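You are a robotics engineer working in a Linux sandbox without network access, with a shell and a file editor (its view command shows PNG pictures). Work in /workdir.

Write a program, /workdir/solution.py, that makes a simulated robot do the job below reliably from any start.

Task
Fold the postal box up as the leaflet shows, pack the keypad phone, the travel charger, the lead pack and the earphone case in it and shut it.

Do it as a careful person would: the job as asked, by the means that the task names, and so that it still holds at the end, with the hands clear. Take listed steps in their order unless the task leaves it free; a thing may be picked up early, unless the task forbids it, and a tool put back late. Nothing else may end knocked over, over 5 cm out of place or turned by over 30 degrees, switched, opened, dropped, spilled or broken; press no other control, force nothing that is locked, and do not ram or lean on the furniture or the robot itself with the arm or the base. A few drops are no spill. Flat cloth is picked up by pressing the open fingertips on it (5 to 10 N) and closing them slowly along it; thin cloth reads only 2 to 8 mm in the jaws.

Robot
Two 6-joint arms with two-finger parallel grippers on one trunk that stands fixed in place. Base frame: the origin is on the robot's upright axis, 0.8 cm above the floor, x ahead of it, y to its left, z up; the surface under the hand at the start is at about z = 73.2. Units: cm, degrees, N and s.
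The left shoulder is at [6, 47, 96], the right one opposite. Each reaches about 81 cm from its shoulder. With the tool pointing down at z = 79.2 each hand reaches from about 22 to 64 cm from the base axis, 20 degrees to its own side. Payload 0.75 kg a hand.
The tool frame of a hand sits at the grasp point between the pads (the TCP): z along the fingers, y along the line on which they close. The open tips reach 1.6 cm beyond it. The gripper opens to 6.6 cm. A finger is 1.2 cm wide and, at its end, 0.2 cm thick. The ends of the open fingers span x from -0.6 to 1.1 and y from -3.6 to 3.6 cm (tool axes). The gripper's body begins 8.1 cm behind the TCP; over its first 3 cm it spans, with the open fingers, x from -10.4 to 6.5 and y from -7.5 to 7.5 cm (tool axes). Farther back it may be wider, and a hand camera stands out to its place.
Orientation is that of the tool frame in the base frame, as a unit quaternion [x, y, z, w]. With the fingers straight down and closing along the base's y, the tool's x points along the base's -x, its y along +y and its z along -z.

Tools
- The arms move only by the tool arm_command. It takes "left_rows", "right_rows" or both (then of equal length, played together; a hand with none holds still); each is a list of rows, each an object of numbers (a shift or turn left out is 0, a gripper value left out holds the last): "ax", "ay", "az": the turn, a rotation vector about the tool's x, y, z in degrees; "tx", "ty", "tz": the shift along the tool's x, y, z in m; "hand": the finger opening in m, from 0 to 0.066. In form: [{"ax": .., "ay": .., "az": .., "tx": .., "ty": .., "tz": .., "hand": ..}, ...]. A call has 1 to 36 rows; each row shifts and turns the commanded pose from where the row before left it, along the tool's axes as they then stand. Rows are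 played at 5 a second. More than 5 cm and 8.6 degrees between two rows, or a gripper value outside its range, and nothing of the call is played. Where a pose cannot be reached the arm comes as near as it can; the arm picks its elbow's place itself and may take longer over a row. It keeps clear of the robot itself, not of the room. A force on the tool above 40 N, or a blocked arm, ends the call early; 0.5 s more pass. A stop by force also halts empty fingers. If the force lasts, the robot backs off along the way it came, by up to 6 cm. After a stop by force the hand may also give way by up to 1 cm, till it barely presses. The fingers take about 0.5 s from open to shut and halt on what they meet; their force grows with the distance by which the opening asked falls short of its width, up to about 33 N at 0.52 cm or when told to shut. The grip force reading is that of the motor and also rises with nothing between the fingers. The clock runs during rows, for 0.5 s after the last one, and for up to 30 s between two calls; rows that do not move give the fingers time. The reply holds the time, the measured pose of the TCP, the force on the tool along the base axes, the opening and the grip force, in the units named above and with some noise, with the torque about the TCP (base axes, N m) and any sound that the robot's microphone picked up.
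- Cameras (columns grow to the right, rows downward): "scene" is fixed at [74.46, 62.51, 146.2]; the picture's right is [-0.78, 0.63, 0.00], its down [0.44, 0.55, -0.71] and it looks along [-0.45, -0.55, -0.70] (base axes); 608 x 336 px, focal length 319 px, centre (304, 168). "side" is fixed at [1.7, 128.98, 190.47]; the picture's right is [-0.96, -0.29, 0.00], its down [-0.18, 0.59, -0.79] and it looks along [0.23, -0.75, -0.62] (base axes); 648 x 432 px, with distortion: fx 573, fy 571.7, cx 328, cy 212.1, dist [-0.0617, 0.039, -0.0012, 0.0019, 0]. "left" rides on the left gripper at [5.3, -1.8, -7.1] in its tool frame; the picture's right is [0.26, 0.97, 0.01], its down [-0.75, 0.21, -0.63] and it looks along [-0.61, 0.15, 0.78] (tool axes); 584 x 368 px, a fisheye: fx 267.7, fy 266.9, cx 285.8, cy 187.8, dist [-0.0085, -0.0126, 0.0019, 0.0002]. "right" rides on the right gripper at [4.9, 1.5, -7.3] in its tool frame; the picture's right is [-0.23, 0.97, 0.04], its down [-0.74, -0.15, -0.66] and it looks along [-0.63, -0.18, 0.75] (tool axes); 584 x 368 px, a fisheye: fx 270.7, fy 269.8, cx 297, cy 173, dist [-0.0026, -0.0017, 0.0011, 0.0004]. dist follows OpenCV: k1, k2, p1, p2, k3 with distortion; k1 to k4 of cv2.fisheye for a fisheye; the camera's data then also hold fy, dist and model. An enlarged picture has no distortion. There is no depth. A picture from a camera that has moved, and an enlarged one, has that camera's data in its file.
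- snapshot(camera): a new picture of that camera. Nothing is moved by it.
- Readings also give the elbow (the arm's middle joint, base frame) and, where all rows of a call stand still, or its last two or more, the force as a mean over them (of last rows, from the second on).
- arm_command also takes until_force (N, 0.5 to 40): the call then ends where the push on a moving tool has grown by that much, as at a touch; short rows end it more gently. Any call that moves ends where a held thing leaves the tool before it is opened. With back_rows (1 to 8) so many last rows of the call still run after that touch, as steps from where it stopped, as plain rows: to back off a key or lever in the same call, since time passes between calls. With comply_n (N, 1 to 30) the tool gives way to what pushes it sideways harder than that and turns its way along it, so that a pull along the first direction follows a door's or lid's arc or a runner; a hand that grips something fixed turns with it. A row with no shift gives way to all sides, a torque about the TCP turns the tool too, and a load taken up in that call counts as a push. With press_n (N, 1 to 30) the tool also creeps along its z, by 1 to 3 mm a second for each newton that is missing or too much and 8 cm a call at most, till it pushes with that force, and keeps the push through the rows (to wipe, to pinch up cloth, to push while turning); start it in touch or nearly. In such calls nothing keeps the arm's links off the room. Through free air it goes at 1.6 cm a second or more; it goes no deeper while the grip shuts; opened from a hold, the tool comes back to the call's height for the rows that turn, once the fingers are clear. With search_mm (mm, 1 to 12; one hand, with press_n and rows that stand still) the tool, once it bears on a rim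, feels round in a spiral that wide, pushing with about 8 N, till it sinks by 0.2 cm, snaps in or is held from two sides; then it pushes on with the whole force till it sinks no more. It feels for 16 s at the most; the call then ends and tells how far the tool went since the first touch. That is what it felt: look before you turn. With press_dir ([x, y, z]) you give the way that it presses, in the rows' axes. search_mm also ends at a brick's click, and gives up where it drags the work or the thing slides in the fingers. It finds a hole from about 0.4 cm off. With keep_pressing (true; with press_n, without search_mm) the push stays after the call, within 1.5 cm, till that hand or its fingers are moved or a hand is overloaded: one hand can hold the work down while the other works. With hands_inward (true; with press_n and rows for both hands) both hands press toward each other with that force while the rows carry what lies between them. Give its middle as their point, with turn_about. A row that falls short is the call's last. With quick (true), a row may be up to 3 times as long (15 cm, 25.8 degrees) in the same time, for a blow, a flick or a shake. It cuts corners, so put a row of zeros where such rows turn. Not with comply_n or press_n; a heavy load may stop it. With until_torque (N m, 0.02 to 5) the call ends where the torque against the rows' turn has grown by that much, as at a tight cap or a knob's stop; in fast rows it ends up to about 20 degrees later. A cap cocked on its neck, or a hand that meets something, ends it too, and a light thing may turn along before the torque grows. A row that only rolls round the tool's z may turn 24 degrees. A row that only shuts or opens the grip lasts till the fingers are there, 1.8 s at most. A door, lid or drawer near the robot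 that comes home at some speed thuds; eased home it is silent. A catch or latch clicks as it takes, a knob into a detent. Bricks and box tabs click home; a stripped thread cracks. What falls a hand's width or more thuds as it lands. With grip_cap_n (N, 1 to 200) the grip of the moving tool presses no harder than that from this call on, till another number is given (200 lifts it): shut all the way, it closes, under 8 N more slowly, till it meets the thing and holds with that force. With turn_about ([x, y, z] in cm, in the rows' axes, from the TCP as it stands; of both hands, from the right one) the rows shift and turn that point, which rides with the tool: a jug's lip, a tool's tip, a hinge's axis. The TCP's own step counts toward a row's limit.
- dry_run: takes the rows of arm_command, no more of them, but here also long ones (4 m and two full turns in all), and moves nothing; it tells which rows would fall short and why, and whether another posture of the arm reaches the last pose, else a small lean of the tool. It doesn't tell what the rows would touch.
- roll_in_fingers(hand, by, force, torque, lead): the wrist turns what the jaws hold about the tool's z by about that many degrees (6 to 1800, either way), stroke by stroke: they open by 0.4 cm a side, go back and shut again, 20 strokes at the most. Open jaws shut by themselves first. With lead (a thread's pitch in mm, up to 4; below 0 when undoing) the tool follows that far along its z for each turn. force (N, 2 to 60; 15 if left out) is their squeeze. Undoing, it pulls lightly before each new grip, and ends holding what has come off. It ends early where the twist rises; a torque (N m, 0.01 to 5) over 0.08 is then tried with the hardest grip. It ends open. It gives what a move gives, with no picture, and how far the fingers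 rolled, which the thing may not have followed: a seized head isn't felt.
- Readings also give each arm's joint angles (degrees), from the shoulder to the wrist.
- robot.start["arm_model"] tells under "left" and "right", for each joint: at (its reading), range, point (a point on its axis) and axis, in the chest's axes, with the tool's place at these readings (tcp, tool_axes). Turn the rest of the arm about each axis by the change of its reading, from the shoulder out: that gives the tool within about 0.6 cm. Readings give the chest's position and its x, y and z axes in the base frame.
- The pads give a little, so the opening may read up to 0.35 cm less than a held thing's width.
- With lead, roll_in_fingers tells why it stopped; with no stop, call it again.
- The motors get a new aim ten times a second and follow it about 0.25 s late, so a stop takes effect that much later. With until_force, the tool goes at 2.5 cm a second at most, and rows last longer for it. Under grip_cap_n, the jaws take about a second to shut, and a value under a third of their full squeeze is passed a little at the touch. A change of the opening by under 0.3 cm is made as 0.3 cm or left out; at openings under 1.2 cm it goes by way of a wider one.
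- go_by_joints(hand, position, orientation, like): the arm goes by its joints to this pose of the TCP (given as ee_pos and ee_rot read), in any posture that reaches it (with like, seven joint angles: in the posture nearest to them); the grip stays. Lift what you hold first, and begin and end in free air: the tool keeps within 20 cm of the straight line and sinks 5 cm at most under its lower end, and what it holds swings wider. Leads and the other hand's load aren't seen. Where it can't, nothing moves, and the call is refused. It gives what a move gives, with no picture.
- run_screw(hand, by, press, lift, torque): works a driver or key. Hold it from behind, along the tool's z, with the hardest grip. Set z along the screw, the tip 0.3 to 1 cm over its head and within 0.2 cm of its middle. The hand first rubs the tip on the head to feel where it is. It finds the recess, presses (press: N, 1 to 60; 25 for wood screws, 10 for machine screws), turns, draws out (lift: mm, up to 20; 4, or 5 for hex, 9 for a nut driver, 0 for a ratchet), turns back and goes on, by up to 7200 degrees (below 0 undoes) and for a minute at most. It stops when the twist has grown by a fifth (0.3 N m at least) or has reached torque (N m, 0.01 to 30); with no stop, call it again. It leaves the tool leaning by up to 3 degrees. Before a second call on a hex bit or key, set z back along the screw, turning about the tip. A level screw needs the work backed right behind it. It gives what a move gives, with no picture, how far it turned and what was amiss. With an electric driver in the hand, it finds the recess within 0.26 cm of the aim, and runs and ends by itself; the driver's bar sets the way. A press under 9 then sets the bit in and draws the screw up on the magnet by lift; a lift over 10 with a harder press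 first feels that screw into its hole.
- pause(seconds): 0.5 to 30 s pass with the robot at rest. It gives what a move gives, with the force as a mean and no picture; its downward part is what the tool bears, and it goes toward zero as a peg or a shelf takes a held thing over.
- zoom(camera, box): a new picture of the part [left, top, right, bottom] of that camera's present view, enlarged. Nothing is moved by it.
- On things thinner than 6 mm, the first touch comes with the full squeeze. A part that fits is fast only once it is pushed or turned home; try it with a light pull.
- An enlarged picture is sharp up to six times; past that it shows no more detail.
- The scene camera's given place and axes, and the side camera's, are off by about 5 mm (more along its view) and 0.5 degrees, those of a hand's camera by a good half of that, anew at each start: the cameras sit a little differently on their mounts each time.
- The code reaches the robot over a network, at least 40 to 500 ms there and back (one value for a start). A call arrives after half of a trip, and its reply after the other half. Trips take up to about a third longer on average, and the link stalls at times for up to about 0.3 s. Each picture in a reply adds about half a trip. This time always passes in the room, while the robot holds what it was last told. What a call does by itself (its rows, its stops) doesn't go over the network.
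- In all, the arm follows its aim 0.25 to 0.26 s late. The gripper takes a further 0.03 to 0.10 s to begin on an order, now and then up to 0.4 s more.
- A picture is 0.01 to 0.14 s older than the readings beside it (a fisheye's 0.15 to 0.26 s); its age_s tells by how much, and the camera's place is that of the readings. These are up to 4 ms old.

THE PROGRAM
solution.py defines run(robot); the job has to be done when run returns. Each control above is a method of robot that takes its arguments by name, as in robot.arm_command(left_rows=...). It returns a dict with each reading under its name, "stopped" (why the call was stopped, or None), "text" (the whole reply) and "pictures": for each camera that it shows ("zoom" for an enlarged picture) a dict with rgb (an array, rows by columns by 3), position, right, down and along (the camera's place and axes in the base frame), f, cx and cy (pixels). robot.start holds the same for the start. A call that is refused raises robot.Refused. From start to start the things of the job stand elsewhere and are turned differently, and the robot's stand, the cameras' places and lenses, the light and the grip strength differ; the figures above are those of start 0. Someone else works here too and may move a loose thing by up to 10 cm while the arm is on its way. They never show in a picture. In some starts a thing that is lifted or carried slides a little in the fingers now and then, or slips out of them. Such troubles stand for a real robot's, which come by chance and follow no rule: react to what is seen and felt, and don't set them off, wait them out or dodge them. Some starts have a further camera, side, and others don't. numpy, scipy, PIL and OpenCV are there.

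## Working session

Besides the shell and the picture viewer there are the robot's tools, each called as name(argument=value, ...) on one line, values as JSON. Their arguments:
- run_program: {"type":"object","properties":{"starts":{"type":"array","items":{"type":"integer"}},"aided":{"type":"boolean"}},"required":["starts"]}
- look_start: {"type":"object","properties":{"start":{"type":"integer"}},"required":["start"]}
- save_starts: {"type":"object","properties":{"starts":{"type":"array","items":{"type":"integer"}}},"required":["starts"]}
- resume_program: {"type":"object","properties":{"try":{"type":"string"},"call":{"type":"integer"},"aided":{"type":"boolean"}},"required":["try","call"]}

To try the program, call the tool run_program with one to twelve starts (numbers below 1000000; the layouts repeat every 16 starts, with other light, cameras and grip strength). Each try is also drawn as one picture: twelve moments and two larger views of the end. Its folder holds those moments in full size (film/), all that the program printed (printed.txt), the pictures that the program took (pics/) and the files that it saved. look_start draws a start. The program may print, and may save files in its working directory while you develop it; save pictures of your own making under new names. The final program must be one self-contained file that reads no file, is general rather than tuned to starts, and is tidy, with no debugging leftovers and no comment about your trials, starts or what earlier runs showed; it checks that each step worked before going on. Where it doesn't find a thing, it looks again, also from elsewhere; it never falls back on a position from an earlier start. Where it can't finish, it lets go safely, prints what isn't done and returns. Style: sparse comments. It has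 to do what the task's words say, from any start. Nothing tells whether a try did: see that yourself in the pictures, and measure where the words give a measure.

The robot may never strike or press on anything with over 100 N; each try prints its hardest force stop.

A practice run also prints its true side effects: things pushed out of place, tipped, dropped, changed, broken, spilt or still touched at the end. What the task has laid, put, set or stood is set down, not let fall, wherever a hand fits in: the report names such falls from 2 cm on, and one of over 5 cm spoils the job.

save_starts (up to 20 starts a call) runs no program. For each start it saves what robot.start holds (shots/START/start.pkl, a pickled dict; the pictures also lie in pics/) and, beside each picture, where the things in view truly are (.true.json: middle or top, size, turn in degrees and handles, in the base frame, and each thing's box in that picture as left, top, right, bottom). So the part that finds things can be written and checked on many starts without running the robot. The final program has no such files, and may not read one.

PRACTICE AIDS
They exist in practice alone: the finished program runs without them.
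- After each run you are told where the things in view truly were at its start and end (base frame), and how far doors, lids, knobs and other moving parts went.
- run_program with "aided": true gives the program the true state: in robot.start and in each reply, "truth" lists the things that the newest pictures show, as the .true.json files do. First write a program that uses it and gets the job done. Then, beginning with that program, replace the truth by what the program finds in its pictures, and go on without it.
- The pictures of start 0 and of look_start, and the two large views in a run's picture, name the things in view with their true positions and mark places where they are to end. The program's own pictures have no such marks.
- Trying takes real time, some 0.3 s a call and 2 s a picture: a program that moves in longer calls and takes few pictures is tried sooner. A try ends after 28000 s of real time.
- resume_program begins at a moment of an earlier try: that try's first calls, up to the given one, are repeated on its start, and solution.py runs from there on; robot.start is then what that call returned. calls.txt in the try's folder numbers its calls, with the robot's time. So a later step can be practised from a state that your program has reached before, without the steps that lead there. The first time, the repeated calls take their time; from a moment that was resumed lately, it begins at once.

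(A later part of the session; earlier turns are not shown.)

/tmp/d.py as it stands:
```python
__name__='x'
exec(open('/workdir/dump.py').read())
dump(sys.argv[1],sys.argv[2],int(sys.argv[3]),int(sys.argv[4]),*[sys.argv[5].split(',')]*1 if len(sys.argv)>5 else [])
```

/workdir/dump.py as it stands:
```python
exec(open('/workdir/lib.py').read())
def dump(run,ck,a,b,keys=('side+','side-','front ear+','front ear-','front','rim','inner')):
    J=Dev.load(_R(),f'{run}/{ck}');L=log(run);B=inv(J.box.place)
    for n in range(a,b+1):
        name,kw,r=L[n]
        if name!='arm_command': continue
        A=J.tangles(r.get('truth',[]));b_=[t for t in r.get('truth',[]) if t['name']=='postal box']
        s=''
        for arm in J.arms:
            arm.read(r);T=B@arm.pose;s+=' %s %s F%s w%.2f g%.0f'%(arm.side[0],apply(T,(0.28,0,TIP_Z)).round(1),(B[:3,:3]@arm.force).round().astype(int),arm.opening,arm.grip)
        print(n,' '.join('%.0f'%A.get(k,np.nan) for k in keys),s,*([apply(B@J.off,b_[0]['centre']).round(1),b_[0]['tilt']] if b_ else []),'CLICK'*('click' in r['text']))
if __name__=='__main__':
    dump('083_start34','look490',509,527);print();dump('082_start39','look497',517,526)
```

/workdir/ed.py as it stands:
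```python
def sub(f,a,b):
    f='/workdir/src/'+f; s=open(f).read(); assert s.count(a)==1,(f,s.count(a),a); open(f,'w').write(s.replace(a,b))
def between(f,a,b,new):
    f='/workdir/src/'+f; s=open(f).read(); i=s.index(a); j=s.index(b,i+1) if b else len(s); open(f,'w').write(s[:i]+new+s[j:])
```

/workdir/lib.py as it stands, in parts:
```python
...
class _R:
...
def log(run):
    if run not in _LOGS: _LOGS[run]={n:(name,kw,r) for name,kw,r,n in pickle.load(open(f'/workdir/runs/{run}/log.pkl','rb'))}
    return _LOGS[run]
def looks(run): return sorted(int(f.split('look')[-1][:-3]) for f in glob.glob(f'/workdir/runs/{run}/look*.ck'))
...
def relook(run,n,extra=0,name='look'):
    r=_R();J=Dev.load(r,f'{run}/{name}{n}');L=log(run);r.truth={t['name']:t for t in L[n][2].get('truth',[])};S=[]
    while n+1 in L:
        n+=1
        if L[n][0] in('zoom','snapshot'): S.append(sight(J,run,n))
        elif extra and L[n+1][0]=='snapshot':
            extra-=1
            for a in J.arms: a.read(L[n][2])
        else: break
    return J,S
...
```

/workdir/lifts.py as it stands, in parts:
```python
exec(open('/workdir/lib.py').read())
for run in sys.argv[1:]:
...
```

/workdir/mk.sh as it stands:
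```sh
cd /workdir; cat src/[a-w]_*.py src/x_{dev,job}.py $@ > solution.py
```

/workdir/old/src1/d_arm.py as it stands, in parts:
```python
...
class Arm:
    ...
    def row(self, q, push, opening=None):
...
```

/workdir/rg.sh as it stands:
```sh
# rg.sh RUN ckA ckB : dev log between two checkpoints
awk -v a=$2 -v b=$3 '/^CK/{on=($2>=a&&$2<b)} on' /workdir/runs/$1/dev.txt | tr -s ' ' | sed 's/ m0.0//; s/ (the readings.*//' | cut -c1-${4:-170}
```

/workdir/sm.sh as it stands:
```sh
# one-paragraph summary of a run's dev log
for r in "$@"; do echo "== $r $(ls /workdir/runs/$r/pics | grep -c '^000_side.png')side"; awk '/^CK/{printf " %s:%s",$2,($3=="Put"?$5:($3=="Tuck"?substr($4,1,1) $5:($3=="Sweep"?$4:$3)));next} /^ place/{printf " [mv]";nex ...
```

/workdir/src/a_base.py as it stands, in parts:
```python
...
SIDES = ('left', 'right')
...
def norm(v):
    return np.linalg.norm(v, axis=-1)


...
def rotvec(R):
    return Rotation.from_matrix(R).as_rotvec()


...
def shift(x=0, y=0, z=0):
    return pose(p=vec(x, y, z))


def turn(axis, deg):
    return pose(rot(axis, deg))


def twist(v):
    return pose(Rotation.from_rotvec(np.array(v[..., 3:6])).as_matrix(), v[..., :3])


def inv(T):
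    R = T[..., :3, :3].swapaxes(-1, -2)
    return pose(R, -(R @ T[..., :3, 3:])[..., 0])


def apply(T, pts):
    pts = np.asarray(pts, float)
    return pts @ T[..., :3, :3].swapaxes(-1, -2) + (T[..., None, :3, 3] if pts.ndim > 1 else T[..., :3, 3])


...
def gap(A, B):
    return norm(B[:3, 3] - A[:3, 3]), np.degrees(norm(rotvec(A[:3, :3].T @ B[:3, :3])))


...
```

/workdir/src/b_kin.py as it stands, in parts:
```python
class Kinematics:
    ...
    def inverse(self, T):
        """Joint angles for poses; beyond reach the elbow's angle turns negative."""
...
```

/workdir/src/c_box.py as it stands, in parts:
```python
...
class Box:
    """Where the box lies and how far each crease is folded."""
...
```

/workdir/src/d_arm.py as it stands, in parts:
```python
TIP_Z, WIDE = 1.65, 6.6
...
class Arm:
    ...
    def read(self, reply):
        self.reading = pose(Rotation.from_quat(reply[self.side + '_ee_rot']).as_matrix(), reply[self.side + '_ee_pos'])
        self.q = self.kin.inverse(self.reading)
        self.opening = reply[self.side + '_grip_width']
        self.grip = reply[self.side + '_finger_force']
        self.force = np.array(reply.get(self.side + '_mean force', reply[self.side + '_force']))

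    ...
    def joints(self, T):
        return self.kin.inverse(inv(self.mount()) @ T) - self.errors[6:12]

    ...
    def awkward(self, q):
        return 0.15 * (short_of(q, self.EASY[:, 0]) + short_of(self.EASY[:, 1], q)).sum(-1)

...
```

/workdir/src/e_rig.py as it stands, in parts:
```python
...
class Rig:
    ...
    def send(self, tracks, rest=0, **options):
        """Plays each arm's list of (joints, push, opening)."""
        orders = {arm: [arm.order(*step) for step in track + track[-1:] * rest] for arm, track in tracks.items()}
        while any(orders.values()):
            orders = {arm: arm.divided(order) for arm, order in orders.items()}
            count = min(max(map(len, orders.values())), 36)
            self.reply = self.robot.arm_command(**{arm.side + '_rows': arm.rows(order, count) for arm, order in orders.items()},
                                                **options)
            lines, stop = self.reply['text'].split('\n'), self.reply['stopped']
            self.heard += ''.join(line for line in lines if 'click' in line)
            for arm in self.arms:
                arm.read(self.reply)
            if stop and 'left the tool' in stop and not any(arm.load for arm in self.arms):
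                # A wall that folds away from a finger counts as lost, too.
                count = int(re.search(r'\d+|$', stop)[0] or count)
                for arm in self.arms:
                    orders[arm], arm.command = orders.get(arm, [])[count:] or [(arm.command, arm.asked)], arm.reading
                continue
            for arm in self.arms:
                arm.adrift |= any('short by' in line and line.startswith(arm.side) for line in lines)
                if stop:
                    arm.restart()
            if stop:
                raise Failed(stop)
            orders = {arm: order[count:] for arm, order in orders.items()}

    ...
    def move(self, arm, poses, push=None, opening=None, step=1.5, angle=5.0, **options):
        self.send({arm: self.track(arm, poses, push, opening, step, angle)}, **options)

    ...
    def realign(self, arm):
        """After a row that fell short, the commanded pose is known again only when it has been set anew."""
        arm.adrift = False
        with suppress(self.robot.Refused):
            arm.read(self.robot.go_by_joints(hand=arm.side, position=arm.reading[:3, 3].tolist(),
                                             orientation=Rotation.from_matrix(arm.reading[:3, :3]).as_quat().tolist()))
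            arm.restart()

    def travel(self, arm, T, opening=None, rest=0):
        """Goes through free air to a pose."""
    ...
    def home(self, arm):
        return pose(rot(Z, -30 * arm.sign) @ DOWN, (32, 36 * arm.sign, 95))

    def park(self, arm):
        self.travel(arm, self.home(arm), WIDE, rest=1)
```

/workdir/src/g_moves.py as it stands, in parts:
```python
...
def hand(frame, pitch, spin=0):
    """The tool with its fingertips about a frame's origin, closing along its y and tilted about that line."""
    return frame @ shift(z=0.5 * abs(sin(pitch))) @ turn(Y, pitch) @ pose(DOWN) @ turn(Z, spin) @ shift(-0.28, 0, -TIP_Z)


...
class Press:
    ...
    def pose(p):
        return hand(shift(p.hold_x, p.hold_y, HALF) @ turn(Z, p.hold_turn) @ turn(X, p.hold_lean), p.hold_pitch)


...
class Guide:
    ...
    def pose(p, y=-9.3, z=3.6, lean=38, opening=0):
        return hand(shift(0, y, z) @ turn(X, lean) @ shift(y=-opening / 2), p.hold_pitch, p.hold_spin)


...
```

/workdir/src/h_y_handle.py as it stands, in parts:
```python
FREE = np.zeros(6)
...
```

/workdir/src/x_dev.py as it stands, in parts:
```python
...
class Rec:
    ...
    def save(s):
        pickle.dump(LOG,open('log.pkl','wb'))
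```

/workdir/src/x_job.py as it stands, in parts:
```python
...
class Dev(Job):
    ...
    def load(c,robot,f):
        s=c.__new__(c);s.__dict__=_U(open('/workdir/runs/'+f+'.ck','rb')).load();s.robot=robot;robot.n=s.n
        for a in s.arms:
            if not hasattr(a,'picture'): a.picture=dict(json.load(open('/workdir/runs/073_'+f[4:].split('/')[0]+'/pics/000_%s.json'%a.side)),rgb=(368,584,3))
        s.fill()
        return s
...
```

```bash
cd /workdir && cat > /workdir/cmd.py <<'E'
exec(open('/workdir/lib.py').read())
def cmds(run,ck,a,b,side):
    J=Dev.load(_R(),f'{run}/{ck}');L=log(run);arm=J.arms[SIDES.index(side)];C=arm.command
    for n in range(J.n+1,b+1):
        name,kw,r=L[n]
        if name!='arm_command' or side+'_rows' not in kw: continue
        for x in kw[side+'_rows']:
            v=np.array([x.get(k,0) for k in ('tx','ty','tz','ax','ay','az')]);C=C@twist(np.r_[v[:3]*100,np.radians(v[3:])])
        arm.read(r)
        if r['stopped']: C=arm.reading
        if n>=a: print(n,'cmd',arm.kin.inverse(C).round(2),'cmd-q',(arm.kin.inverse(C)-arm.q).round(2),'tip',(apply(arm.pose,(0.28,0,TIP_Z))-(0,0,J.table)).round(2),'F',arm.force)
    return J,L
if __name__=='__main__': cmds(sys.argv[1],sys.argv[2],int(sys.argv[3]),int(sys.argv[4]),sys.argv[5])
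E
mv cmd.py cq.py; python3 cq.py 087_start107 728 730 737 left;python3 cq.py 087_start99 911 913 920 left; python3 - <<'E'
exec(open('/workdir/lib.py').read())
L=log('087_start99')
for n in range(915,921): print([ (t['centre'],t['size'],t['yaw'],t['tilt']) for t in L[n][2]['truth'] if t['name']=='keypad phone'])
E
```

```text
730 cmd [ 17.42  56.6   34.74  12.39  81.22 129.57] cmd-q [-0.07 -1.56  2.8  -0.6  -1.26 -0.28] tip [63.34 23.46 11.35] F [-21.92   6.98  -1.54]
732 cmd [ 16.61  57.64  43.67  13.16  71.89 126.89] cmd-q [-0.4  -1.08  2.98 -0.62 -1.45 -0.64] tip [63.21 23.9   6.24] F [ 2.1 -1.2  2.4]
733 cmd [ 16.3   59.39  47.06  13.59  66.89 125.55] cmd-q [-0.37 -1.15  3.05 -0.71 -1.43 -0.3 ] tip [63.1  24.26  2.7 ] F [ 3.2 -1.1  3.9]
734 cmd [ 16.2   58.19  48.26  12.89  65.82 125.59] cmd-q [-0.43 -2.39  2.65 -0.7  -1.1  -0.17] tip [62.9  24.66  1.78] F [14.  -4.4 -2.4]
735 cmd [ 16.14  56.99  49.16  12.76  65.87 125.7 ] cmd-q [-0.32 -2.92  3.12 -0.77 -1.41 -0.13] tip [62.85 24.88  2.23] F [20.8 -7.3 -5.7]
736 cmd [ 16.94  59.43  47.15  12.8   64.8  126.24] cmd-q [ 0.17 -1.18  2.38 -0.41 -1.67  0.23] tip [63.44 24.47  2.22] F [-20.    5.2   2.9]
737 cmd [ 16.94  59.43  47.15  12.8   64.8  126.24] cmd-q [ 0.16 -1.25  2.52 -0.4  -1.75  0.21] tip [63.46 24.46  2.23] F [-19.09   6.43   3.1 ]
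913 cmd [ 4.95 39.58 65.25  4.   75.43 74.36] cmd-q [-0.44 -0.65  0.5  -0.47 -0.65  0.32] tip [57.94 40.49 10.68] F [-10.97   0.91   0.31]
915 cmd [ 1.89 45.   65.21  4.   70.05 70.62] cmd-q [-0.54 -0.54  0.41 -0.78 -0.99 -0.44] tip [58.89 43.07  5.71] F [-14.6   0.2   1.8]
916 cmd [ 1.94 48.32 67.35  4.01 65.19 70.61] cmd-q [-0.47 -0.65  1.49 -0.93 -0.82  0.17] tip [59.16 43.04  1.97] F [ 2.  -0.8  3. ]
917 cmd [ 1.73 47.33 68.31  3.15 64.6  71.  ] cmd-q [-0.64 -1.71  1.07 -0.98 -0.25  0.26] tip [58.76 43.39  1.25] F [11.7  0.  -2.2]
918 cmd [ 1.55 46.29 68.17  2.94 64.93 71.15] cmd-q [-0.43 -2.26  0.74 -0.97 -0.36  0.35] tip [58.67 43.83  1.62] F [10.1 -0.9 -5.3]
919 cmd [ 1.58 48.05 68.5   2.95 62.84 71.14] cmd-q [-0.4  -0.72  1.16 -0.98 -0.78  0.58] tip [59.29 43.8   1.46] F [-3.7  0.9  3.7]
920 cmd [ 1.58 48.05 68.5   2.95 62.84 71.14] cmd-q [-0.4  -0.72  1.16 -0.98 -0.78  0.58] tip [59.29 43.8   1.46] F [-3.5   0.16  3.53]
[]
[]
[]
[]
[]
[]
```

```bash
cd /workdir && cat > /tmp/a.py <<'E'
exec(open('/workdir/lib.py').read())
for run in ('087_start107','087_start99'):
  L=log(run)
  for side in SIDES[:1]:
    J=Dev.load(_R(),f'{run}/'+str(looks(run)[0]).join(['look','']));arm=J.arms[SIDES.index(side)];arm.read(L[0][2]);C=arm.reading;acc=[]
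    for n in sorted(L):
        name,kw,r=L[n]
        if name=='go_by_joints' and kw['hand']==side: arm.read(r);C=arm.reading;print(n,'go')
        if name!='arm_command': continue
        for x in kw.get(side+'_rows',[]):
            v=np.array([x.get(k,0) for k in ('tx','ty','tz','ax','ay','az')]);C=C@twist(np.r_[v[:3]*100,np.radians(v[3:])])
        arm.read(r)
        if r['stopped']: print(n,'stop',r['stopped'][:80],[k for k in kw if 'rows' in k],np.round(gap(C,arm.reading),2));C=arm.reading
        if 'short by' in r['text']: print(n,[l for l in r['text'].split('\n') if 'short by' in l])
        D=inv(arm.reading)@C
        if side+'_rows' in kw and n+1 in L and L[n+1][0]=='snapshot': acc.append(np.r_[n,C[:3,3]-arm.reading[:3,3],arm.reading[:3,:3]@np.degrees(rotvec(D[:3,:3]))])
    acc=np.array(acc)
    for a in np.array_split(acc,8): print(run,side,int(a[0,0]),int(a[-1,0]),np.median(a[:,1:],0).round(2),a[:,1:].std(0).round(2))
E
python3 /tmp/a.py
```

```text
087_start107 left 9 727 [ 0.03 -0.03  0.15 -0.32  0.35  0.08] [0.25 0.2  0.55 0.61 0.66 0.3 ]
087_start107 left 730 963 [-0.21  0.37  0.16  0.49 -0.62  0.04] [0.14 0.13 0.59 0.63 0.46 0.38]
087_start107 left 976 1052 [-0.41  0.46  0.96  0.29 -0.88  0.15] [0.14 0.22 0.56 0.43 0.52 0.43]
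087_start107 left 1065 1135 [-0.39  0.25  0.84  0.36 -0.91  0.07] [0.17 0.3  0.56 0.55 0.41 0.38]
087_start107 left 1138 1211 [-0.38  0.16  0.26  0.65 -0.76  0.21] [0.18 0.27 0.68 0.53 0.54 0.53]
087_start107 left 1224 1287 [-0.49  0.3   0.39  0.8  -0.63  0.29] [0.13 0.18 0.74 0.55 0.67 0.29]
087_start107 left 1300 1372 [-0.55  0.03  0.82  0.99 -0.7   0.08] [0.14 0.29 0.64 0.6  0.48 0.49]
087_start107 left 1375 1462 [-0.57  0.19  0.92  0.95 -0.81  0.36] [0.15 0.27 0.62 0.48 0.6  0.57]
087_start99 left 9 15 [-0.05  0.16 -0.07  0.21 -0.03  0.03] [0.25 0.11 0.25 0.05 0.25 0.2 ]
087_start99 left 17 24 [-0.27 -0.1   0.05 -0.41  0.27 -0.23] [0.12 0.11 0.13 0.12 0.24 0.26]
087_start99 left 26 32 [ 0.02  0.07 -0.06 -0.23  0.18  0.01] [0.2  0.1  0.03 0.13 0.19 0.31]
087_start99 left 656 913 [ 0.07  0.51  0.36  0.37 -0.49  0.4 ] [0.14 0.17 0.14 0.21 0.25 0.37]
087_start99 left 926 945 [-0.03  0.39  0.86  0.68 -1.05  0.38] [0.12 0.17 0.53 0.09 0.47 0.43]
087_start99 left 958 978 [-0.04  0.28  1.06  0.96 -0.85  0.08] [0.12 0.06 0.51 0.14 0.7  0.44]
087_start99 left 1005 1070 [ 0.13  0.48  0.36  0.65 -0.61  0.01] [0.02 0.19 0.13 0.47 0.36 0.2 ]
087_start99 left 1098 1102 [-0.01 -0.    1.34 -1.25 -0.2   0.22] [0.07 0.04 0.18 0.21 0.01 0.14]
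```

```bash
cd /workdir && cat > /tmp/a.py <<'E'
exec(open('/workdir/lib.py').read())
for run in ('087_start107','087_start99','087_start104','087_start97'):
  L=log(run)
  J=Dev.load(_R(),f'{run}/'+str(looks(run)[0]).join(['look','']))
  for arm in J.arms:
    out=[];last=None
    for n in sorted(L):
        name,kw,r=L[n]
        if n<J.n or name!='arm_command' or arm.side+'_rows' not in kw: continue
        arm.read(r);H=J.home(arm)
        if gap(H,arm.pose)[0]<2.5: out.append(np.r_[n,arm.pose[:3,3]-H[:3,3],np.degrees(rotvec(arm.pose[:3,:3]@H[:3,:3].T))])
    for o in out[::max(len(out)//4,1)]: print(run,arm.side,o.round(2))
import glob
for run in sorted(glob.glob('/workdir/runs/0[78]*/log.pkl')):
    L=log(run.split('/')[-2])
    for n,(name,kw,r) in L.items():
        if name=='go_by_joints':
            p=[L[k][2] for k in range(n-1,n-6,-1) if k in L and 'left_joint angles' in L[k][2]]
            if p: print(run.split('/')[-2],n,r['clock']-p[0]['clock'],np.array(r[kw['hand']+'_joint angles'])-p[0][kw['hand']+'_joint angles'])
E
python3 /tmp/a.py | cut -c1-150 | tail -60
```

```text
087_start107 left [117.    -0.1    0.11  -0.15  -0.53  -0.21  -0.32]
087_start107 left [852.     0.33  -0.48   0.18  -1.11  -0.18  -0.04]
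087_start107 left [894.     0.33  -0.48   0.17  -1.11  -0.18  -0.04]
087_start107 left [1030.      0.45   -0.29   -0.12   -0.67   -0.29   -0.43]
087_start107 left [1322.      0.55   -0.04    0.08   -1.22    0.15   -0.29]
087_start107 right [236.    -0.23   0.14   0.1    0.77  -0.39   0.05]
087_start107 right [994.    -0.09   0.53   0.2    0.12  -0.07  -0.18]
087_start107 right [1153.     -0.1     0.51    0.17    0.12   -0.07   -0.3 ]
087_start107 right [1323.     -0.09    0.49    0.15    0.09    0.04   -0.3 ]
087_start99 left [116.     0.04  -0.12   0.07  -0.22  -0.17   0.03]
087_start99 left [316.    -0.01  -0.01  -0.03  -0.37  -0.24   0.24]
087_start99 left [455.    -0.04  -0.02  -0.03  -0.44  -0.08  -0.09]
087_start99 left [1034.      0.25   -0.19   -0.26   -0.62   -0.25   -0.6 ]
087_start99 right [201.    -0.24  -0.02   0.3    0.83  -0.33   0.17]
087_start99 right [576.    -0.18   0.14   0.29   0.98  -0.52   0.05]
087_start99 right [912.    -0.     0.01   0.35   0.65  -0.02   0.18]
087_start99 right [944.    -0.     0.01   0.35   0.65  -0.02   0.07]
087_start99 right [976.    -0.01   0.01   0.35   0.65  -0.02   0.07]
087_start99 right [1156.     -0.1     0.21    0.22    0.91   -0.19    0.05]
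087_start104 left [232.    -0.    -0.38  -0.01  -1.22  -0.03  -0.15]
087_start104 left [455.    -0.06  -0.32   0.02  -0.96   0.02  -0.26]
087_start104 left [980.     0.13  -0.13  -0.39  -0.97   0.03  -0.27]
087_start104 left [1058.      0.07   -0.13   -0.11   -1.04    0.17   -0.15]
087_start104 left [1160.      0.22   -0.2    -0.16   -0.79    0.21   -0.01]
087_start104 right [290.     0.11  -0.13   0.39  -0.16  -0.48   0.23]
087_start104 right [500.    -0.03  -0.23   0.56   0.01  -0.67   0.12]
087_start104 right [889.    -0.27  -0.44   0.65   0.24  -0.61  -0.6 ]
087_start104 right [922.    -0.28  -0.45   0.65   0.24  -0.62  -0.46]
087_start104 right [1161.     -0.24   -0.31    0.46    0.6    -0.65    0.12]
087_start97 left [135.    -0.01  -0.21  -0.22  -0.79  -0.1   -0.12]
087_start97 left [255.    -0.04  -0.2   -0.12  -0.55  -0.03   0.23]
087_start97 left [783.    -0.12  -0.27   0.27  -0.53   0.08  -0.28]
087_start97 left [841.    -0.29  -0.23   0.29  -0.59  -0.13   0.09]
087_start97 left [995.    -0.04  -0.38   0.13  -0.45  -0.06  -0.63]
087_start97 right [116.    -0.17   0.01   0.37   0.85   0.22  -0.19]
087_start97 right [227.    -0.11   0.05   0.03   0.72  -0.17  -0.04]
087_start97 right [357.    -0.14  -0.16  -0.05   0.9    0.12  -0.18]
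087_start97 right [566.     0.05  -0.12  -0.02   0.76  -0.27   0.07]
087_start97 right [873.     0.07   0.02   0.14   0.7   -0.53   0.18]
087_start97 right [905.     0.07   0.02   0.13   0.7   -0.53   0.07]
087_start97 right [996.     0.2    0.02  -0.03   0.56  -0.45   0.29]
071_start6 4 1.0 [-1.   3.6  0.  -3.3 -0.5  0.  -0.9]
073_start28 1312 2.899999999999636 [0.  0.5 0.  0.  0.  0.2 0. ]
074_start18 106 2.5999999999999943 [ 0.   0.2  0.   0.1  0.2 -0.1  0. ]
075_start18 215 2.6999999999999886 [ 0.   0.6  0.   0.2  0.4  0.1 -0.1]
083_start32 730 4.899999999999864 [ 0.   0.4  0.  -0.1  0.   0.1  0. ]
```

```bash
cd /workdir && cat > /tmp/a.py <<'E'
exec(open('/workdir/lib.py').read())
def step(C,v): return C@twist(np.r_[v[:3]*100,np.radians(v[3:])])
def rnd(C,a,b): return pose(Rotation.from_quat(Rotation.from_matrix(C[:3,:3]).as_quat().round(b)).as_matrix(),C[:3,3].round(a))
H={'t4':lambda C,v:step(C,np.r_[v[:3].round(4),v[3:]]),'a1':lambda C,v:step(C,np.r_[v[:3],v[3:].round(1)]),'a2':lambda C,v:step(C,np.r_[v[:3],v[3:].round(2)]),
 'tiny.1':lambda C,v:step(C,np.r_[v[:3],v[3:]*(norm(v[3:])>0.1)]),'tiny.3':lambda C,v:step(C,np.r_[v[:3],v[3:]*(norm(v[3:])>0.3)]),'tt':lambda C,v:step(C,np.r_[v[:3]*(norm(v[:3])>0.0005),v[3:]]),'none':step}
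res={k:[] for k in H}
for run in ('087_start107','087_start99','087_start104','087_start97'):
  L=log(run)
  J=Dev.load(_R(),f'{run}/'+str(looks(run)[0]).join(['look','']))
  for arm in J.arms:
    arm.read(L[0][2]);C={k:arm.reading for k in H};out={k:[] for k in H}
    for n in sorted(L):
        name,kw,r=L[n]
        if name!='arm_command' or arm.side+'_rows' not in kw: continue
        for x in kw[arm.side+'_rows']:
            v=np.array([x.get(k,0) for k in ('tx','ty','tz','ax','ay','az')],float);C={k:H[k](C[k],v) for k in H}
        arm.read(r)
        if n>J.n and gap(J.home(arm),arm.pose)[0]<2.5:
            for k in H: out[k].append(C[k][:3,3]-arm.reading[:3,3])
    for k in H: res[k]+=list(out[k]-np.mean(out[k],0))
for k in H: print(k,np.std(res[k],0))
E
python3 /tmp/a.py
```

```text
t4 [0.14 0.11 0.21]
a1 [0.37 0.54 0.41]
a2 [0.15 0.13 0.23]
tiny.1 [0.27 0.21 0.38]
tiny.3 [0.59 1.22 1.22]
tt [0.15 0.16 0.24]
none [0.15 0.13 0.23]
```

```bash
cd /workdir && cp -r src old/src6 && cat > /tmp/e.py <<'E'
def main(robot):
    s=Dev(robot);s.box=Box(shift(42,0,73));R=np.random.default_rng(0);out=[]
    def err(arm): return np.r_[apply(arm.pose,TIP_Z*Z)-apply(arm.goal,TIP_Z*Z),arm.q-arm.aim]
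    def new(arm,within=0.12,tries=2):
        for _ in range(tries):
            far, wide = gap(arm.pose, arm.goal)
            if far < within and wide < 4 * within: break
            miss=np.clip(arm.aim - arm.q, -1.5, 1.5)
            arm.bias,arm.way = arm.bias + 0.7 * miss, np.clip(arm.way+miss/0.15,-1,1)
            s.send({arm: [(arm.aim, arm.push, None)]})
    for a in s.arms: s.park(a)
    for arm in s.arms:
      for i in range(14):
        while 1:
            T=hand(shift(R.uniform(28,52),arm.sign*R.uniform(-8,35),83)@turn(Z,R.uniform(-180,180))@turn(X,R.uniform(-30,30)),R.uniform(-30,30))
            if not arm.awkward(arm.joints(T)) and not arm.awkward(arm.joints(T@shift(z=-7))): break
        s.realign(arm);row=[]
        for f in (lambda a:0,s.settle,new):
            arm.bias=FREE;s.travel(arm,shift(-2,2*arm.sign,3)@T@shift(z=-7),WIDE);s.move(arm,T@shift(z=-7));s.move(arm,T@shift(z=-1.2));f(arm);e=err(arm);s.move(arm,T,step=.4);row.append([e,err(arm)]);s.move(arm,T@shift(z=-7))
        out.append(row)
      arm.bias=FREE;s.park(arm)
    np.save('out.npy',np.array(out))
E
python3 - <<'E'
exec(open('/workdir/ed.py').read())
sub('d_arm.py',"        self.opening = reply[self.side + '_grip_width']\n        self.grip = reply[self.side + '_finger_force']\n","        self.opening, self.posture = reply[self.side + '_grip_width'], reply[self.side + '_joint angles']\n")
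sub('e_rig.py',"position=arm.reading[:3, 3].tolist(),\n","position=arm.reading[:3, 3].tolist(), like=arm.posture,\n")
E
grep -n "\.grip\b" src/[a-w]*.py | grep -v "grip(" ; sed -i 's/,arm.opening,arm.grip)/,arm.opening,r[arm.side+"_finger_force"])/' dump.py; bash mk.sh /tmp/e.py
```

```text
(no output)
```

run_program(starts=[11], aided=true)

```text
start 11: the program ran to its end; ended at 791 s after 565 calls; force stops 0; side effects: none; picture: runs/088_start11/film.png
truly, at the start (base frame, cm): postal box middle [37.9, -7.6, 74.4], turned 158.0 degrees; keypad phone middle [38.1, 38.3, 75.1], turned 170.0 degrees; postal box inside top [37.8, -7.7, 74.6], turned 158.0 degrees; travel charger middle [52.7, -32.0, 75.4], turned -142.0 degrees; lead pack middle [38.7, -49.0, 75.2], turned -4.0 degrees; earphone case middle [62.9, 24.4, 75.4], turned -156.0 degrees; postal box back wall middle [33.6, -17.9, 74.4], turned to -0.0 degrees (shut 90.0, open 0.0); postal box lid middle [29.6, -27.7, 74.4], turned to 0.0 degrees (shut 90.0, open 0.0); postal box left back ear middle [46.2, -23.0, 74.4], turned to 0.0 degrees (shut 90.0, open 0.0); postal box left lid wing middle [41.2, -32.8, 74.4], turned to 0.0 degrees (shut 90.0, open 0.0); postal box right front ear middle [29.6, 8.0, 74.4], turned to -0.0 degrees (shut 90.0, open 0.0); postal box left side middle [50.5, -12.7, 74.4], turned to 0.0 degrees (shut 90.0, open 0.0); postal box right back ear middle [21.1, -12.7, 74.4], turned to 0.0 degrees (shut 90.0, open 0.0); postal box right side middle [25.3, -2.4, 74.4], turned to 0.0 degrees (shut 90.0, open 0.0); postal box right lid wing middle [17.8, -23.2, 74.4], turned to 0.0 degrees (shut 90.0, open 0.0); postal box lid flap middle [25.8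, -37.1, 74.4], turned to 0.0 degrees (shut 90.0, open 0.0)
truly, at the end (base frame, cm): postal box middle [37.9, -7.6, 74.4], turned 158.0 degrees; keypad phone middle [38.1, 38.3, 75.1], turned 170.0 degrees; postal box inside top [37.8, -7.7, 74.6], turned 158.0 degrees; travel charger middle [52.7, -32.0, 75.4], turned -142.0 degrees; lead pack middle [38.7, -49.0, 75.2], turned -4.0 degrees; earphone case middle [62.9, 24.4, 75.4], turned -156.0 degrees; postal box lid flap middle [25.8, -37.1, 74.4], turned to 0.0 degrees (shut 90.0, open 0.0); postal box lid middle [29.6, -27.7, 74.4], turned to 0.0 degrees (shut 90.0, open 0.0); postal box left lid wing middle [41.2, -32.8, 74.4], turned to 0.0 degrees (shut 90.0, open 0.0); postal box back wall middle [33.6, -17.9, 74.4], turned to -0.0 degrees (shut 90.0, open 0.0); postal box right lid wing middle [17.8, -23.2, 74.4], turned to 0.0 degrees (shut 90.0, open 0.0); postal box left back ear middle [46.2, -23.0, 74.4], turned to 0.0 degrees (shut 90.0, open 0.0); postal box right back ear middle [21.1, -12.7, 74.4], turned to 0.0 degrees (shut 90.0, open 0.0); postal box right front ear middle [29.6, 8.0, 74.4], turned to -0.0 degrees (shut 90.0, open 0.0); postal box left side middle [50.5, -12.7, 74.4], turned to 0.0 degrees (shut 90.0, open 0.0); postal box inner wall middle [44.2, 7.8, 74.4], turned to -0.0 degrees (shut 90.0, open 0.0)
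truly, parts that move: postal box back wall turns from 90 (shut) to 0 (open) degrees: -0 at the start, -0 to -0 on the way, -0 at the end; postal box lid turns from 90 (shut) to 0 (open) degrees: 0 at the start, 0 to 0 on the way, 0 at the end; postal box left back ear turns from 90 (shut) to 0 (open) degrees: 0 at the start, 0 to 0 on the way, 0 at the end; postal box left lid wing turns from 90 (shut) to 0 (open) degrees: 0 at the start, 0 to 0 on the way, 0 at the end; postal box right front ear turns from 90 (shut) to 0 (open) degrees: -0 at the start, -0 to -0 on the way, -0 at the end; postal box left side turns from 90 (shut) to 0 (open) degrees: 0 at the start, 0 to 0 on the way, 0 at the end; postal box right back ear turns from 90 (shut) to 0 (open) degrees: 0 at the start, 0 to 0 on the way, 0 at the end; postal box right side turns from 90 (shut) to 0 (open) degrees: 0 at the start, 0 to 0 on the way, 0 at the end
```

```bash
cd /workdir && python3 - <<'E'
exec(open('/workdir/lib.py').read())
o=np.load('runs/088_start11/out.npy')
for k,nm in enumerate(('none','old','new')):
    for j in (0,1): print(nm,j,'mean',o[:,k,j].mean(0),'rms',np.sqrt((o[:,k,j]**2).mean(0)),'max',abs(o[:,k,j,:3]).max(0))
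L=log('088_start11');print([round(L[n][2]['clock']-L[n-1][2]['clock'],1) for n in L if L[n][0]=='go_by_joints'])
E
```

```text
none 0 mean [-0.27  0.   -0.7  -0.02  0.58  0.43 -0.04  0.03 -0.02] rms [0.32 0.3  0.78 0.16 0.64 0.57 0.28 0.25 0.4 ] max [0.59 0.58 1.45]
none 1 mean [-0.27 -0.   -0.73 -0.02  0.63  0.4  -0.03 -0.   -0.03] rms [0.32 0.29 0.8  0.15 0.67 0.51 0.46 0.24 0.54] max [0.59 0.55 1.35]
old 0 mean [-0.17  0.02 -0.58  0.02  0.64  0.14  0.08 -0.07 -0.06] rms [0.23 0.17 0.62 0.1  0.66 0.34 0.23 0.26 0.3 ] max [0.5  0.36 0.94]
old 1 mean [ 0.04  0.04  0.16 -0.01 -0.17 -0.06  0.05  0.11 -0.06] rms [0.14 0.13 0.28 0.13 0.37 0.46 0.24 0.38 0.23] max [0.47 0.32 0.61]
new 0 mean [-0.05 -0.   -0.12  0.04  0.12  0.01 -0.   -0.03  0.01] rms [0.1  0.09 0.18 0.11 0.23 0.21 0.24 0.25 0.3 ] max [0.18 0.26 0.41]
new 1 mean [ 0.   -0.01  0.1   0.06 -0.05 -0.12  0.06  0.08 -0.04] rms [0.1  0.15 0.19 0.17 0.24 0.33 0.22 0.25 0.29] max [0.22 0.4  0.49]
[0.9, 0.9, 0.8, 0.8, 0.9, 0.8, 0.9, 0.9, 0.9, 0.8, 0.9, 0.9, 0.9, 0.9, 0.8, 0.8, 0.8, 0.8, 0.8, 0.9, 0.9, 0.9, 0.8, 0.8, 0.9, 0.8, 0.8, 0.8]
```

```bash
cd /workdir && bash sm.sh 087_start105 087_start109; bash rg.sh 087_start105 822 823 200 | head -24; bash rg.sh 087_start109 674 675 200 | head -24
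```

```text
== 087_start105 1side
 65:side-... 111:side+ [mv].. [mv].. [mv]...... 274:fear+ [mv].... 325:bear+.. 351:bear- [mv]. T T T... 403:fear-.. 431:side-.. 460:side+.. 487:Roll. {the box has moved}. 505:Roll.... 575:wing+ [mv]..... 660:wing+ [mv].... 735:wing- [mv]..... 822:flap. {stopped in row 8 (right hand): the force on the tool passed }. 845:flap. {stopped in row 9 (right hand): the force on the tool passed }. 868:flap... 909:Lid [mv]... ? ?. ?. 984:case.. 1023:phone.. 1056:pack.. 1089:charger [mv].... ? ? ? 1163:Shut. {stopped in row 3 (right hand): the force on the tool passed }. 1184:Shut. {the box has moved}. 1195:Shut. {the box has moved} ? ? ? <<the box does not look as it should>>. 1219:Shut [mv].. [mv]. {the box has moved}. 1252:Shut [mv].. [mv] {the hands find no room} ?. 1283:Shut [mv] {the hands find no room}. <<the lid does not stay shut>>. 1293:Shut [mv]. {stopped in row 4 (right hand): the force on the tool passed } ? ? ? 1316:Shut [mv]. {stopped in row 4 (right hand): the force on the tool passed } ? ? ? 1340:Shut [mv] {the hands find no room}. <<the lid does not stay shut>>. 1350:Shut.. 1402:Shut..
== 087_start109 1side
 64:side- [mv]..... 160:side+ [mv]..... 229:bear-.. 256:bear-.. 284:bear+.. 311:fear+.. 338:fear- [mv].... 389:side+.. 417:side-.. 446:Roll.... 511:wing- [mv]..... 579:wing+.... 633:flap... 674:Lid. {stopped in row 7 (right hand): the force on the tool passed }. 695:Lid. {stopped in row 7 (right hand): the force on the tool passed }. 717:Lid [mv].. [mv].. [mv] {stopped in row 1 (left hand): the force on the tool passed i}. 767:Lid [mv].. {stopped in row 4 (left hand): the force on the tool passed i}. 795:Lid {stopped in row 4 (left hand): the force on the tool passed i}. <<the back does not stay folded>> 803:Lid... 847:case.. 880:phone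 [mv].... 933:pack.. 965:charger [mv]..... 1033:Shut.. 1082:Shut.. 1134:Shut..
CK 822 Sweep flap 122 t=1574
 plan along=-0.3 pitch=-0.4 lean=-32.1 last_lean=-14.5 spin=180.0 hx=-1.0 hy=18.8 hturn=-56.1 hlean=21.8 hpitch=12.8 fault=0.0 score=0.1 right
 look 834 [33.3 31.2] 178.0 d0.06 ag0.93 inner=95/99! rim=84/80!
trying again: stopped in row 8 (right hand): the force on the tool passed its limit at 40 N
 look 845 [33.3 31.2] 178.0 d0.04 ag0.94 flap=-0/0 rim=84/80! inner=95/99!
CK 674 Lid back 120 t=1166
 plan along=-0.2 pitch=-5.5 lean=-43.7 last_lean=-37.9 spin=180.0 hx=0.5 hy=-0.2 hturn=-82.2 hlean=-4.9 hpitch=26.7 fault=0.0 score=0.1 right
 look 685 [47.6 9. ] 155.0 d0.26 ag0.90 
trying again: stopped in row 7 (right hand): the force on the tool passed its limit at 44 N
 look 695 [47.5 9. ] 155.0 d0.20 ag0.92 back=0/nan lid=-1/-0
```

```bash
cd /workdir && python3 cq.py 087_start105 822 835 840 right; python3 cq.py 087_start109 674 686 691 right; python3 /tmp/d.py 087_start105 822 835 839 flap;python3 /tmp/d.py 087_start109 674 686 690 lid,flap; grep TEXT runs/087_start105/dev.txt; bash rg.sh 087_start105 487 488
```

```text
835 cmd [59.48 47.78 70.57  0.49 60.58 59.28] cmd-q [ 0.09  1.07 -0.71  0.39  0.64 -0.37] tip [32.54 -0.38  1.89] F [1.3 1.6 3.7]
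836 cmd [59.34 48.16 69.91  0.74 61.14 59.25] cmd-q [-0.02  0.93 -1.36  0.18  0.81 -0.26] tip [32.28 -0.58  1.42] F [ -7.2 -11.4   3.1]
837 cmd [59.23 48.13 69.25  0.62 61.38 59.32] cmd-q [-0.13  0.78 -1.2   0.22  0.58 -0.27] tip [32.46 -0.36  1.68] F [ -6.9 -11.6   3.4]
838 cmd [59.27 49.48 68.72  0.7  60.14 59.31] cmd-q [-0.11  0.82 -0.45  0.29  0.29 -0.18] tip [32.8   0.24  1.08] F [0.6 0.  1.5]
839 cmd [58.77 49.73 68.87  2.97 59.6  60.13] cmd-q [0. 0. 0. 0. 0. 0.] tip [32.57  0.33  0.28] F [-1.7 -2.7  1. ]
686 cmd [ 32.97  24.79 128.79 100.91  24.69 -40.69] cmd-q [ 0.2   0.66 -0.42 -0.76 -0.3   0.43] tip [ 35.7  -17.1    3.62] F [-6.2 -5.9  4. ]
687 cmd [ 32.94  24.86 128.69 100.2   24.51 -40.1 ] cmd-q [ 0.07  0.61 -0.42 -1.14 -0.27  0.78] tip [ 35.68 -17.1    3.53] F [-5.1 -4.8  4.9]
688 cmd [ 33.83  27.16 127.28 103.09  24.3  -42.39] cmd-q [ 0.04  0.66 -0.28 -0.19 -0.11 -0.18] tip [ 35.87 -16.4    2.58] F [-5.2 -5.2  4.4]
689 cmd [ 33.68  27.52 127.3  104.55  25.14 -43.09] cmd-q [0. 0. 0. 0. 0. 0.] tip [ 35.84 -16.28   2.15] F [-0.5  0.9 -1.9]
691 cmd [ 27.65  13.3  134.72  85.62  27.51 -27.54] cmd-q [-1.16 -0.53  0.   -1.9   1.    1.79] tip [ 34.52 -20.21   7.56] F [ 5.7  4.8 -6.7]
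835 0  l [-1.2 18.3  0.1] F[-3 10 25] w0.00 g20 r [-0.2 31.5  1.8] F[-1 -2  4] w6.58 g0 [ 0. -0.  0.] 0 
836 0  l [-1.2 18.3  0.1] F[-3  9 25] w0.00 g20 r [ 0.1 31.8  1.3] F[ 7 12  3] w6.58 g0 [ 0. -0.  0.] 0 
837 0  l [-1.2 18.3  0.1] F[-2  9 25] w0.00 g20 r [-0.1 31.5  1.5] F[ 7 12  3] w6.58 g0 [ 0. -0.  0.] 0 
838 0  l [-1.2 18.3  0.1] F[-2  9 25] w0.00 g20 r [-0.4 30.9  0.9] F[-1  0  2] w6.58 g0 [ 0. -0.  0.] 0 
839 0  l [-1.2 18.3  0.2] F[ 0 -1  4] w0.00 g20 r [-0.2 30.8  0.1] F[2 3 1] w6.58 g0 [ 0. -0.  0.] 0 
686 -0 67  l [ 0.5 -0.7  0.4] F[-1  2 17] w0.00 g26 r [-0.3 28.6  3.5] F[3 8 4] w6.58 g0 [ 0.1 -0.3  0. ] 0 
687 -0 67  l [ 0.5 -0.7  0.4] F[-2  2 18] w0.00 g26 r [-0.3 28.6  3.4] F[3 7 5] w6.58 g0 [ 0.1 -0.3  0. ] 0 
688 -0 67  l [ 0.5 -0.7  0.4] F[-1  3 18] w0.00 g26 r [-0.2 27.8  2.4] F[3 7 4] w6.58 g0 [ 0.1 -0.3  0. ] 0 
689 -0 67  l [ 0.5 -0.7  0.3] F[0 0 1] w0.00 g26 r [-0.1 27.7  2. ] F[ 1 -1 -2] w6.53 g0 [ 0.2 -0.3  0. ] 0 
690 -0 67  l [ 1.6 -3.6  6.4] F[-14   3  -4] w0.00 g26 r [-0.1 27.8  2. ] F[ 0  1 -2] w6.53 g0 [ 0.2 -0.3  0. ] 0 
  TEXT 366 right hand rm can: row 15 (row 15: the arm would meet the other arm; short by 0.7 cm and 2.0 degrees)
  TEXT 367 right hand  arm can: row 1 (row 1: the arm would meet the other arm; short by 1.4 cm and 2.0 degrees)
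  TEXT 368 right hand  arm can: row 1 (row 1: the arm would meet the other arm; short by 1.5 cm and 2.0 degrees)
CK 487 Roll front 163 t=938
 plan along=0.0 pitch=8.1 lean=-34.5 last_lean=-37.6 spin=0.0 hx=-1.4 hy=4.6 hturn=45.6 hlean=-22.7 hpitch=26.1 fault=0.1 score=0.3 left
 look 499 [33.7 6.6] -165.0 d0.09 ag0.85 
trying again: the box has moved
 look 505 [33.2 6.7] -165.0 d0.05 ag0.84 front=-1/0 rim=1/0 inner=2/-0
```

```bash
cd /workdir && python3 /tmp/d.py 087_start105 487 488 502 "back ear+,back ear-,side+,side-"; bash rg.sh 087_start109 717 796 230 | grep -v "^ \." 
```

```text
488 89 87 nan 92  l [-4.5 -4.7  6.5] F[-6 10 -5] w0.00 g21 r [-1.5  9.3  3.2] F[9 6 4] w0.00 g23 [-0.1 -0.1  0. ] 0 
489 89 87 92 92  l [-4.5 -4.7  6.5] F[-6 10 -4] w0.00 g21 r [-3.1  6.   0.3] F[10 11 22] w0.00 g22 [-1.2 -1.4  0. ] 0 
490 89 87 92 92  l [-4.5 -4.7  6.5] F[-5 10 -5] w0.00 g20 r [-3.1  5.9  0.3] F[-7  2  7] w0.00 g23 [-1.2 -1.5  0. ] 0 
491 89 87 92 92  l [-4.5 -4.7  6.5] F[-5 10 -5] w0.00 g21 r [-1.5  5.4  0.3] F[-9 -1  3] w0.00 g23 [-0.  -1.9  0. ] 0 
492 89 87 92 92  l [-4.5 -4.7  6.5] F[-6 10 -4] w0.00 g20 r [-1.3  4.8  0.3] F[ 7 11 18] w0.00 g23 [ 0.2 -2.5  0. ] 0 
493 89 87 92 92  l [-4.5 -4.7  6.5] F[-6 10 -5] w0.00 g20 r [-1.2  4.8  0.3] F[-3 -1 30] w0.00 g23 [ 0.1 -2.6  0. ] 0 
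494 89 87 92 92  l [-4.5 -4.7  6.5] F[-5 10 -4] w0.00 g21 r [-1.2  4.8  0.3] F[ 1  2 30] w0.00 g22 [ 0.1 -2.6  0. ] 0 
495 89 87 nan 92  l [ -0.4 -15.8   7.8] F[-5  8 -4] w6.60 g0 r [-1.2  4.8  0.3] F[ 0  2 30] w0.00 g22 [ 0.2 -2.5  0. ] 0 
500 89 87 nan 92  l [ -0.4 -15.8   7.8] F[-4  8 -4] w6.60 g0 r [-1.1  4.2  0.4] F[-1  1  5] w0.00 g22 [ 0.1 -3.   0. ] 0 
501 89 87 92 nan  l [ -0.4 -15.8   7.8] F[-5  7 -3] w6.60 g0 r [0.8 8.  4.3] F[-9 -5 -6] w0.00 g23 [ 0.7 -2.7  0. ] 0 
CK 717 Lid back 130 t=1227
 place [47.5 9.1] 155.0 -> [38.4 2. ] -170.0 fault 0.1
 look 726 [47.5 9.1] 155.0 d0.29 ag0.91 
 look 737 [38.3 2.5] -170.0 d0.20 ag0.90 
 place [38.3 2.5] -170.0 -> [44.8 3.5] 166.0 fault 0.0
 look 746 [38.3 2.5] -170.0 d0.19 ag0.93 
 look 760 [45.1 3.8] 167.0 d0.17 ag0.94 
 place [45.1 3.8] 167.0 -> [38.8 1.6] -179.0 fault 1.0
 plan along=-2.2 pitch=-5.4 lean=-41.9 last_lean=-42.8 spin=180.0 hx=-1.1 hy=-5.0 hturn=-72.2 hlean=1.7 hpitch=30.6 fault=0.8 score=1.1 right
trying again: stopped in row 1 (left hand): the force on the tool passed its limit at 40 N
 look 767 [46.6 0.4] 166.0 d0.19 ag0.92 back=-0/-0 lid=-1/0
CK 767 Lid back 135 t=1324
 place [46.6 0.4] 166.0 -> [41.4 6.9] -178.0 fault 0.2
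 look 777 [45.8 0.3] 167.0 d0.23 ag0.94 
 look 789 [40.4 6.9] -176.0 d0.07 ag0.93 
 plan along=-0.4 pitch=10.9 lean=-40.4 last_lean=-37.6 spin=180.0 hx=-2.0 hy=-5.0 hturn=-90.8 hlean=11.3 hpitch=29.8 fault=0.0 score=0.3 right
trying again: stopped in row 4 (left hand): the force on the tool passed its limit at 40 N
 look 795 [42. 3.7] -176.0 d0.23 ag0.91 back=1/-0 lid=-2/nan
CK 795 Lid back 140 t=1386
 plan along=-0.1 pitch=8.0 lean=-47.9 last_lean=-33.4 spin=180.0 hx=-2.9 hy=-4.8 hturn=-90.8 hlean=3.9 hpitch=30.0 fault=0.5 score=0.8 right
trying again: stopped in row 4 (left hand): the force on the tool passed its limit at 40 N
 look 801 [43.8 0.9] -176.0 d0.16 ag0.92 back=1/-0 lid=-2/nan
the back does not stay folded
```

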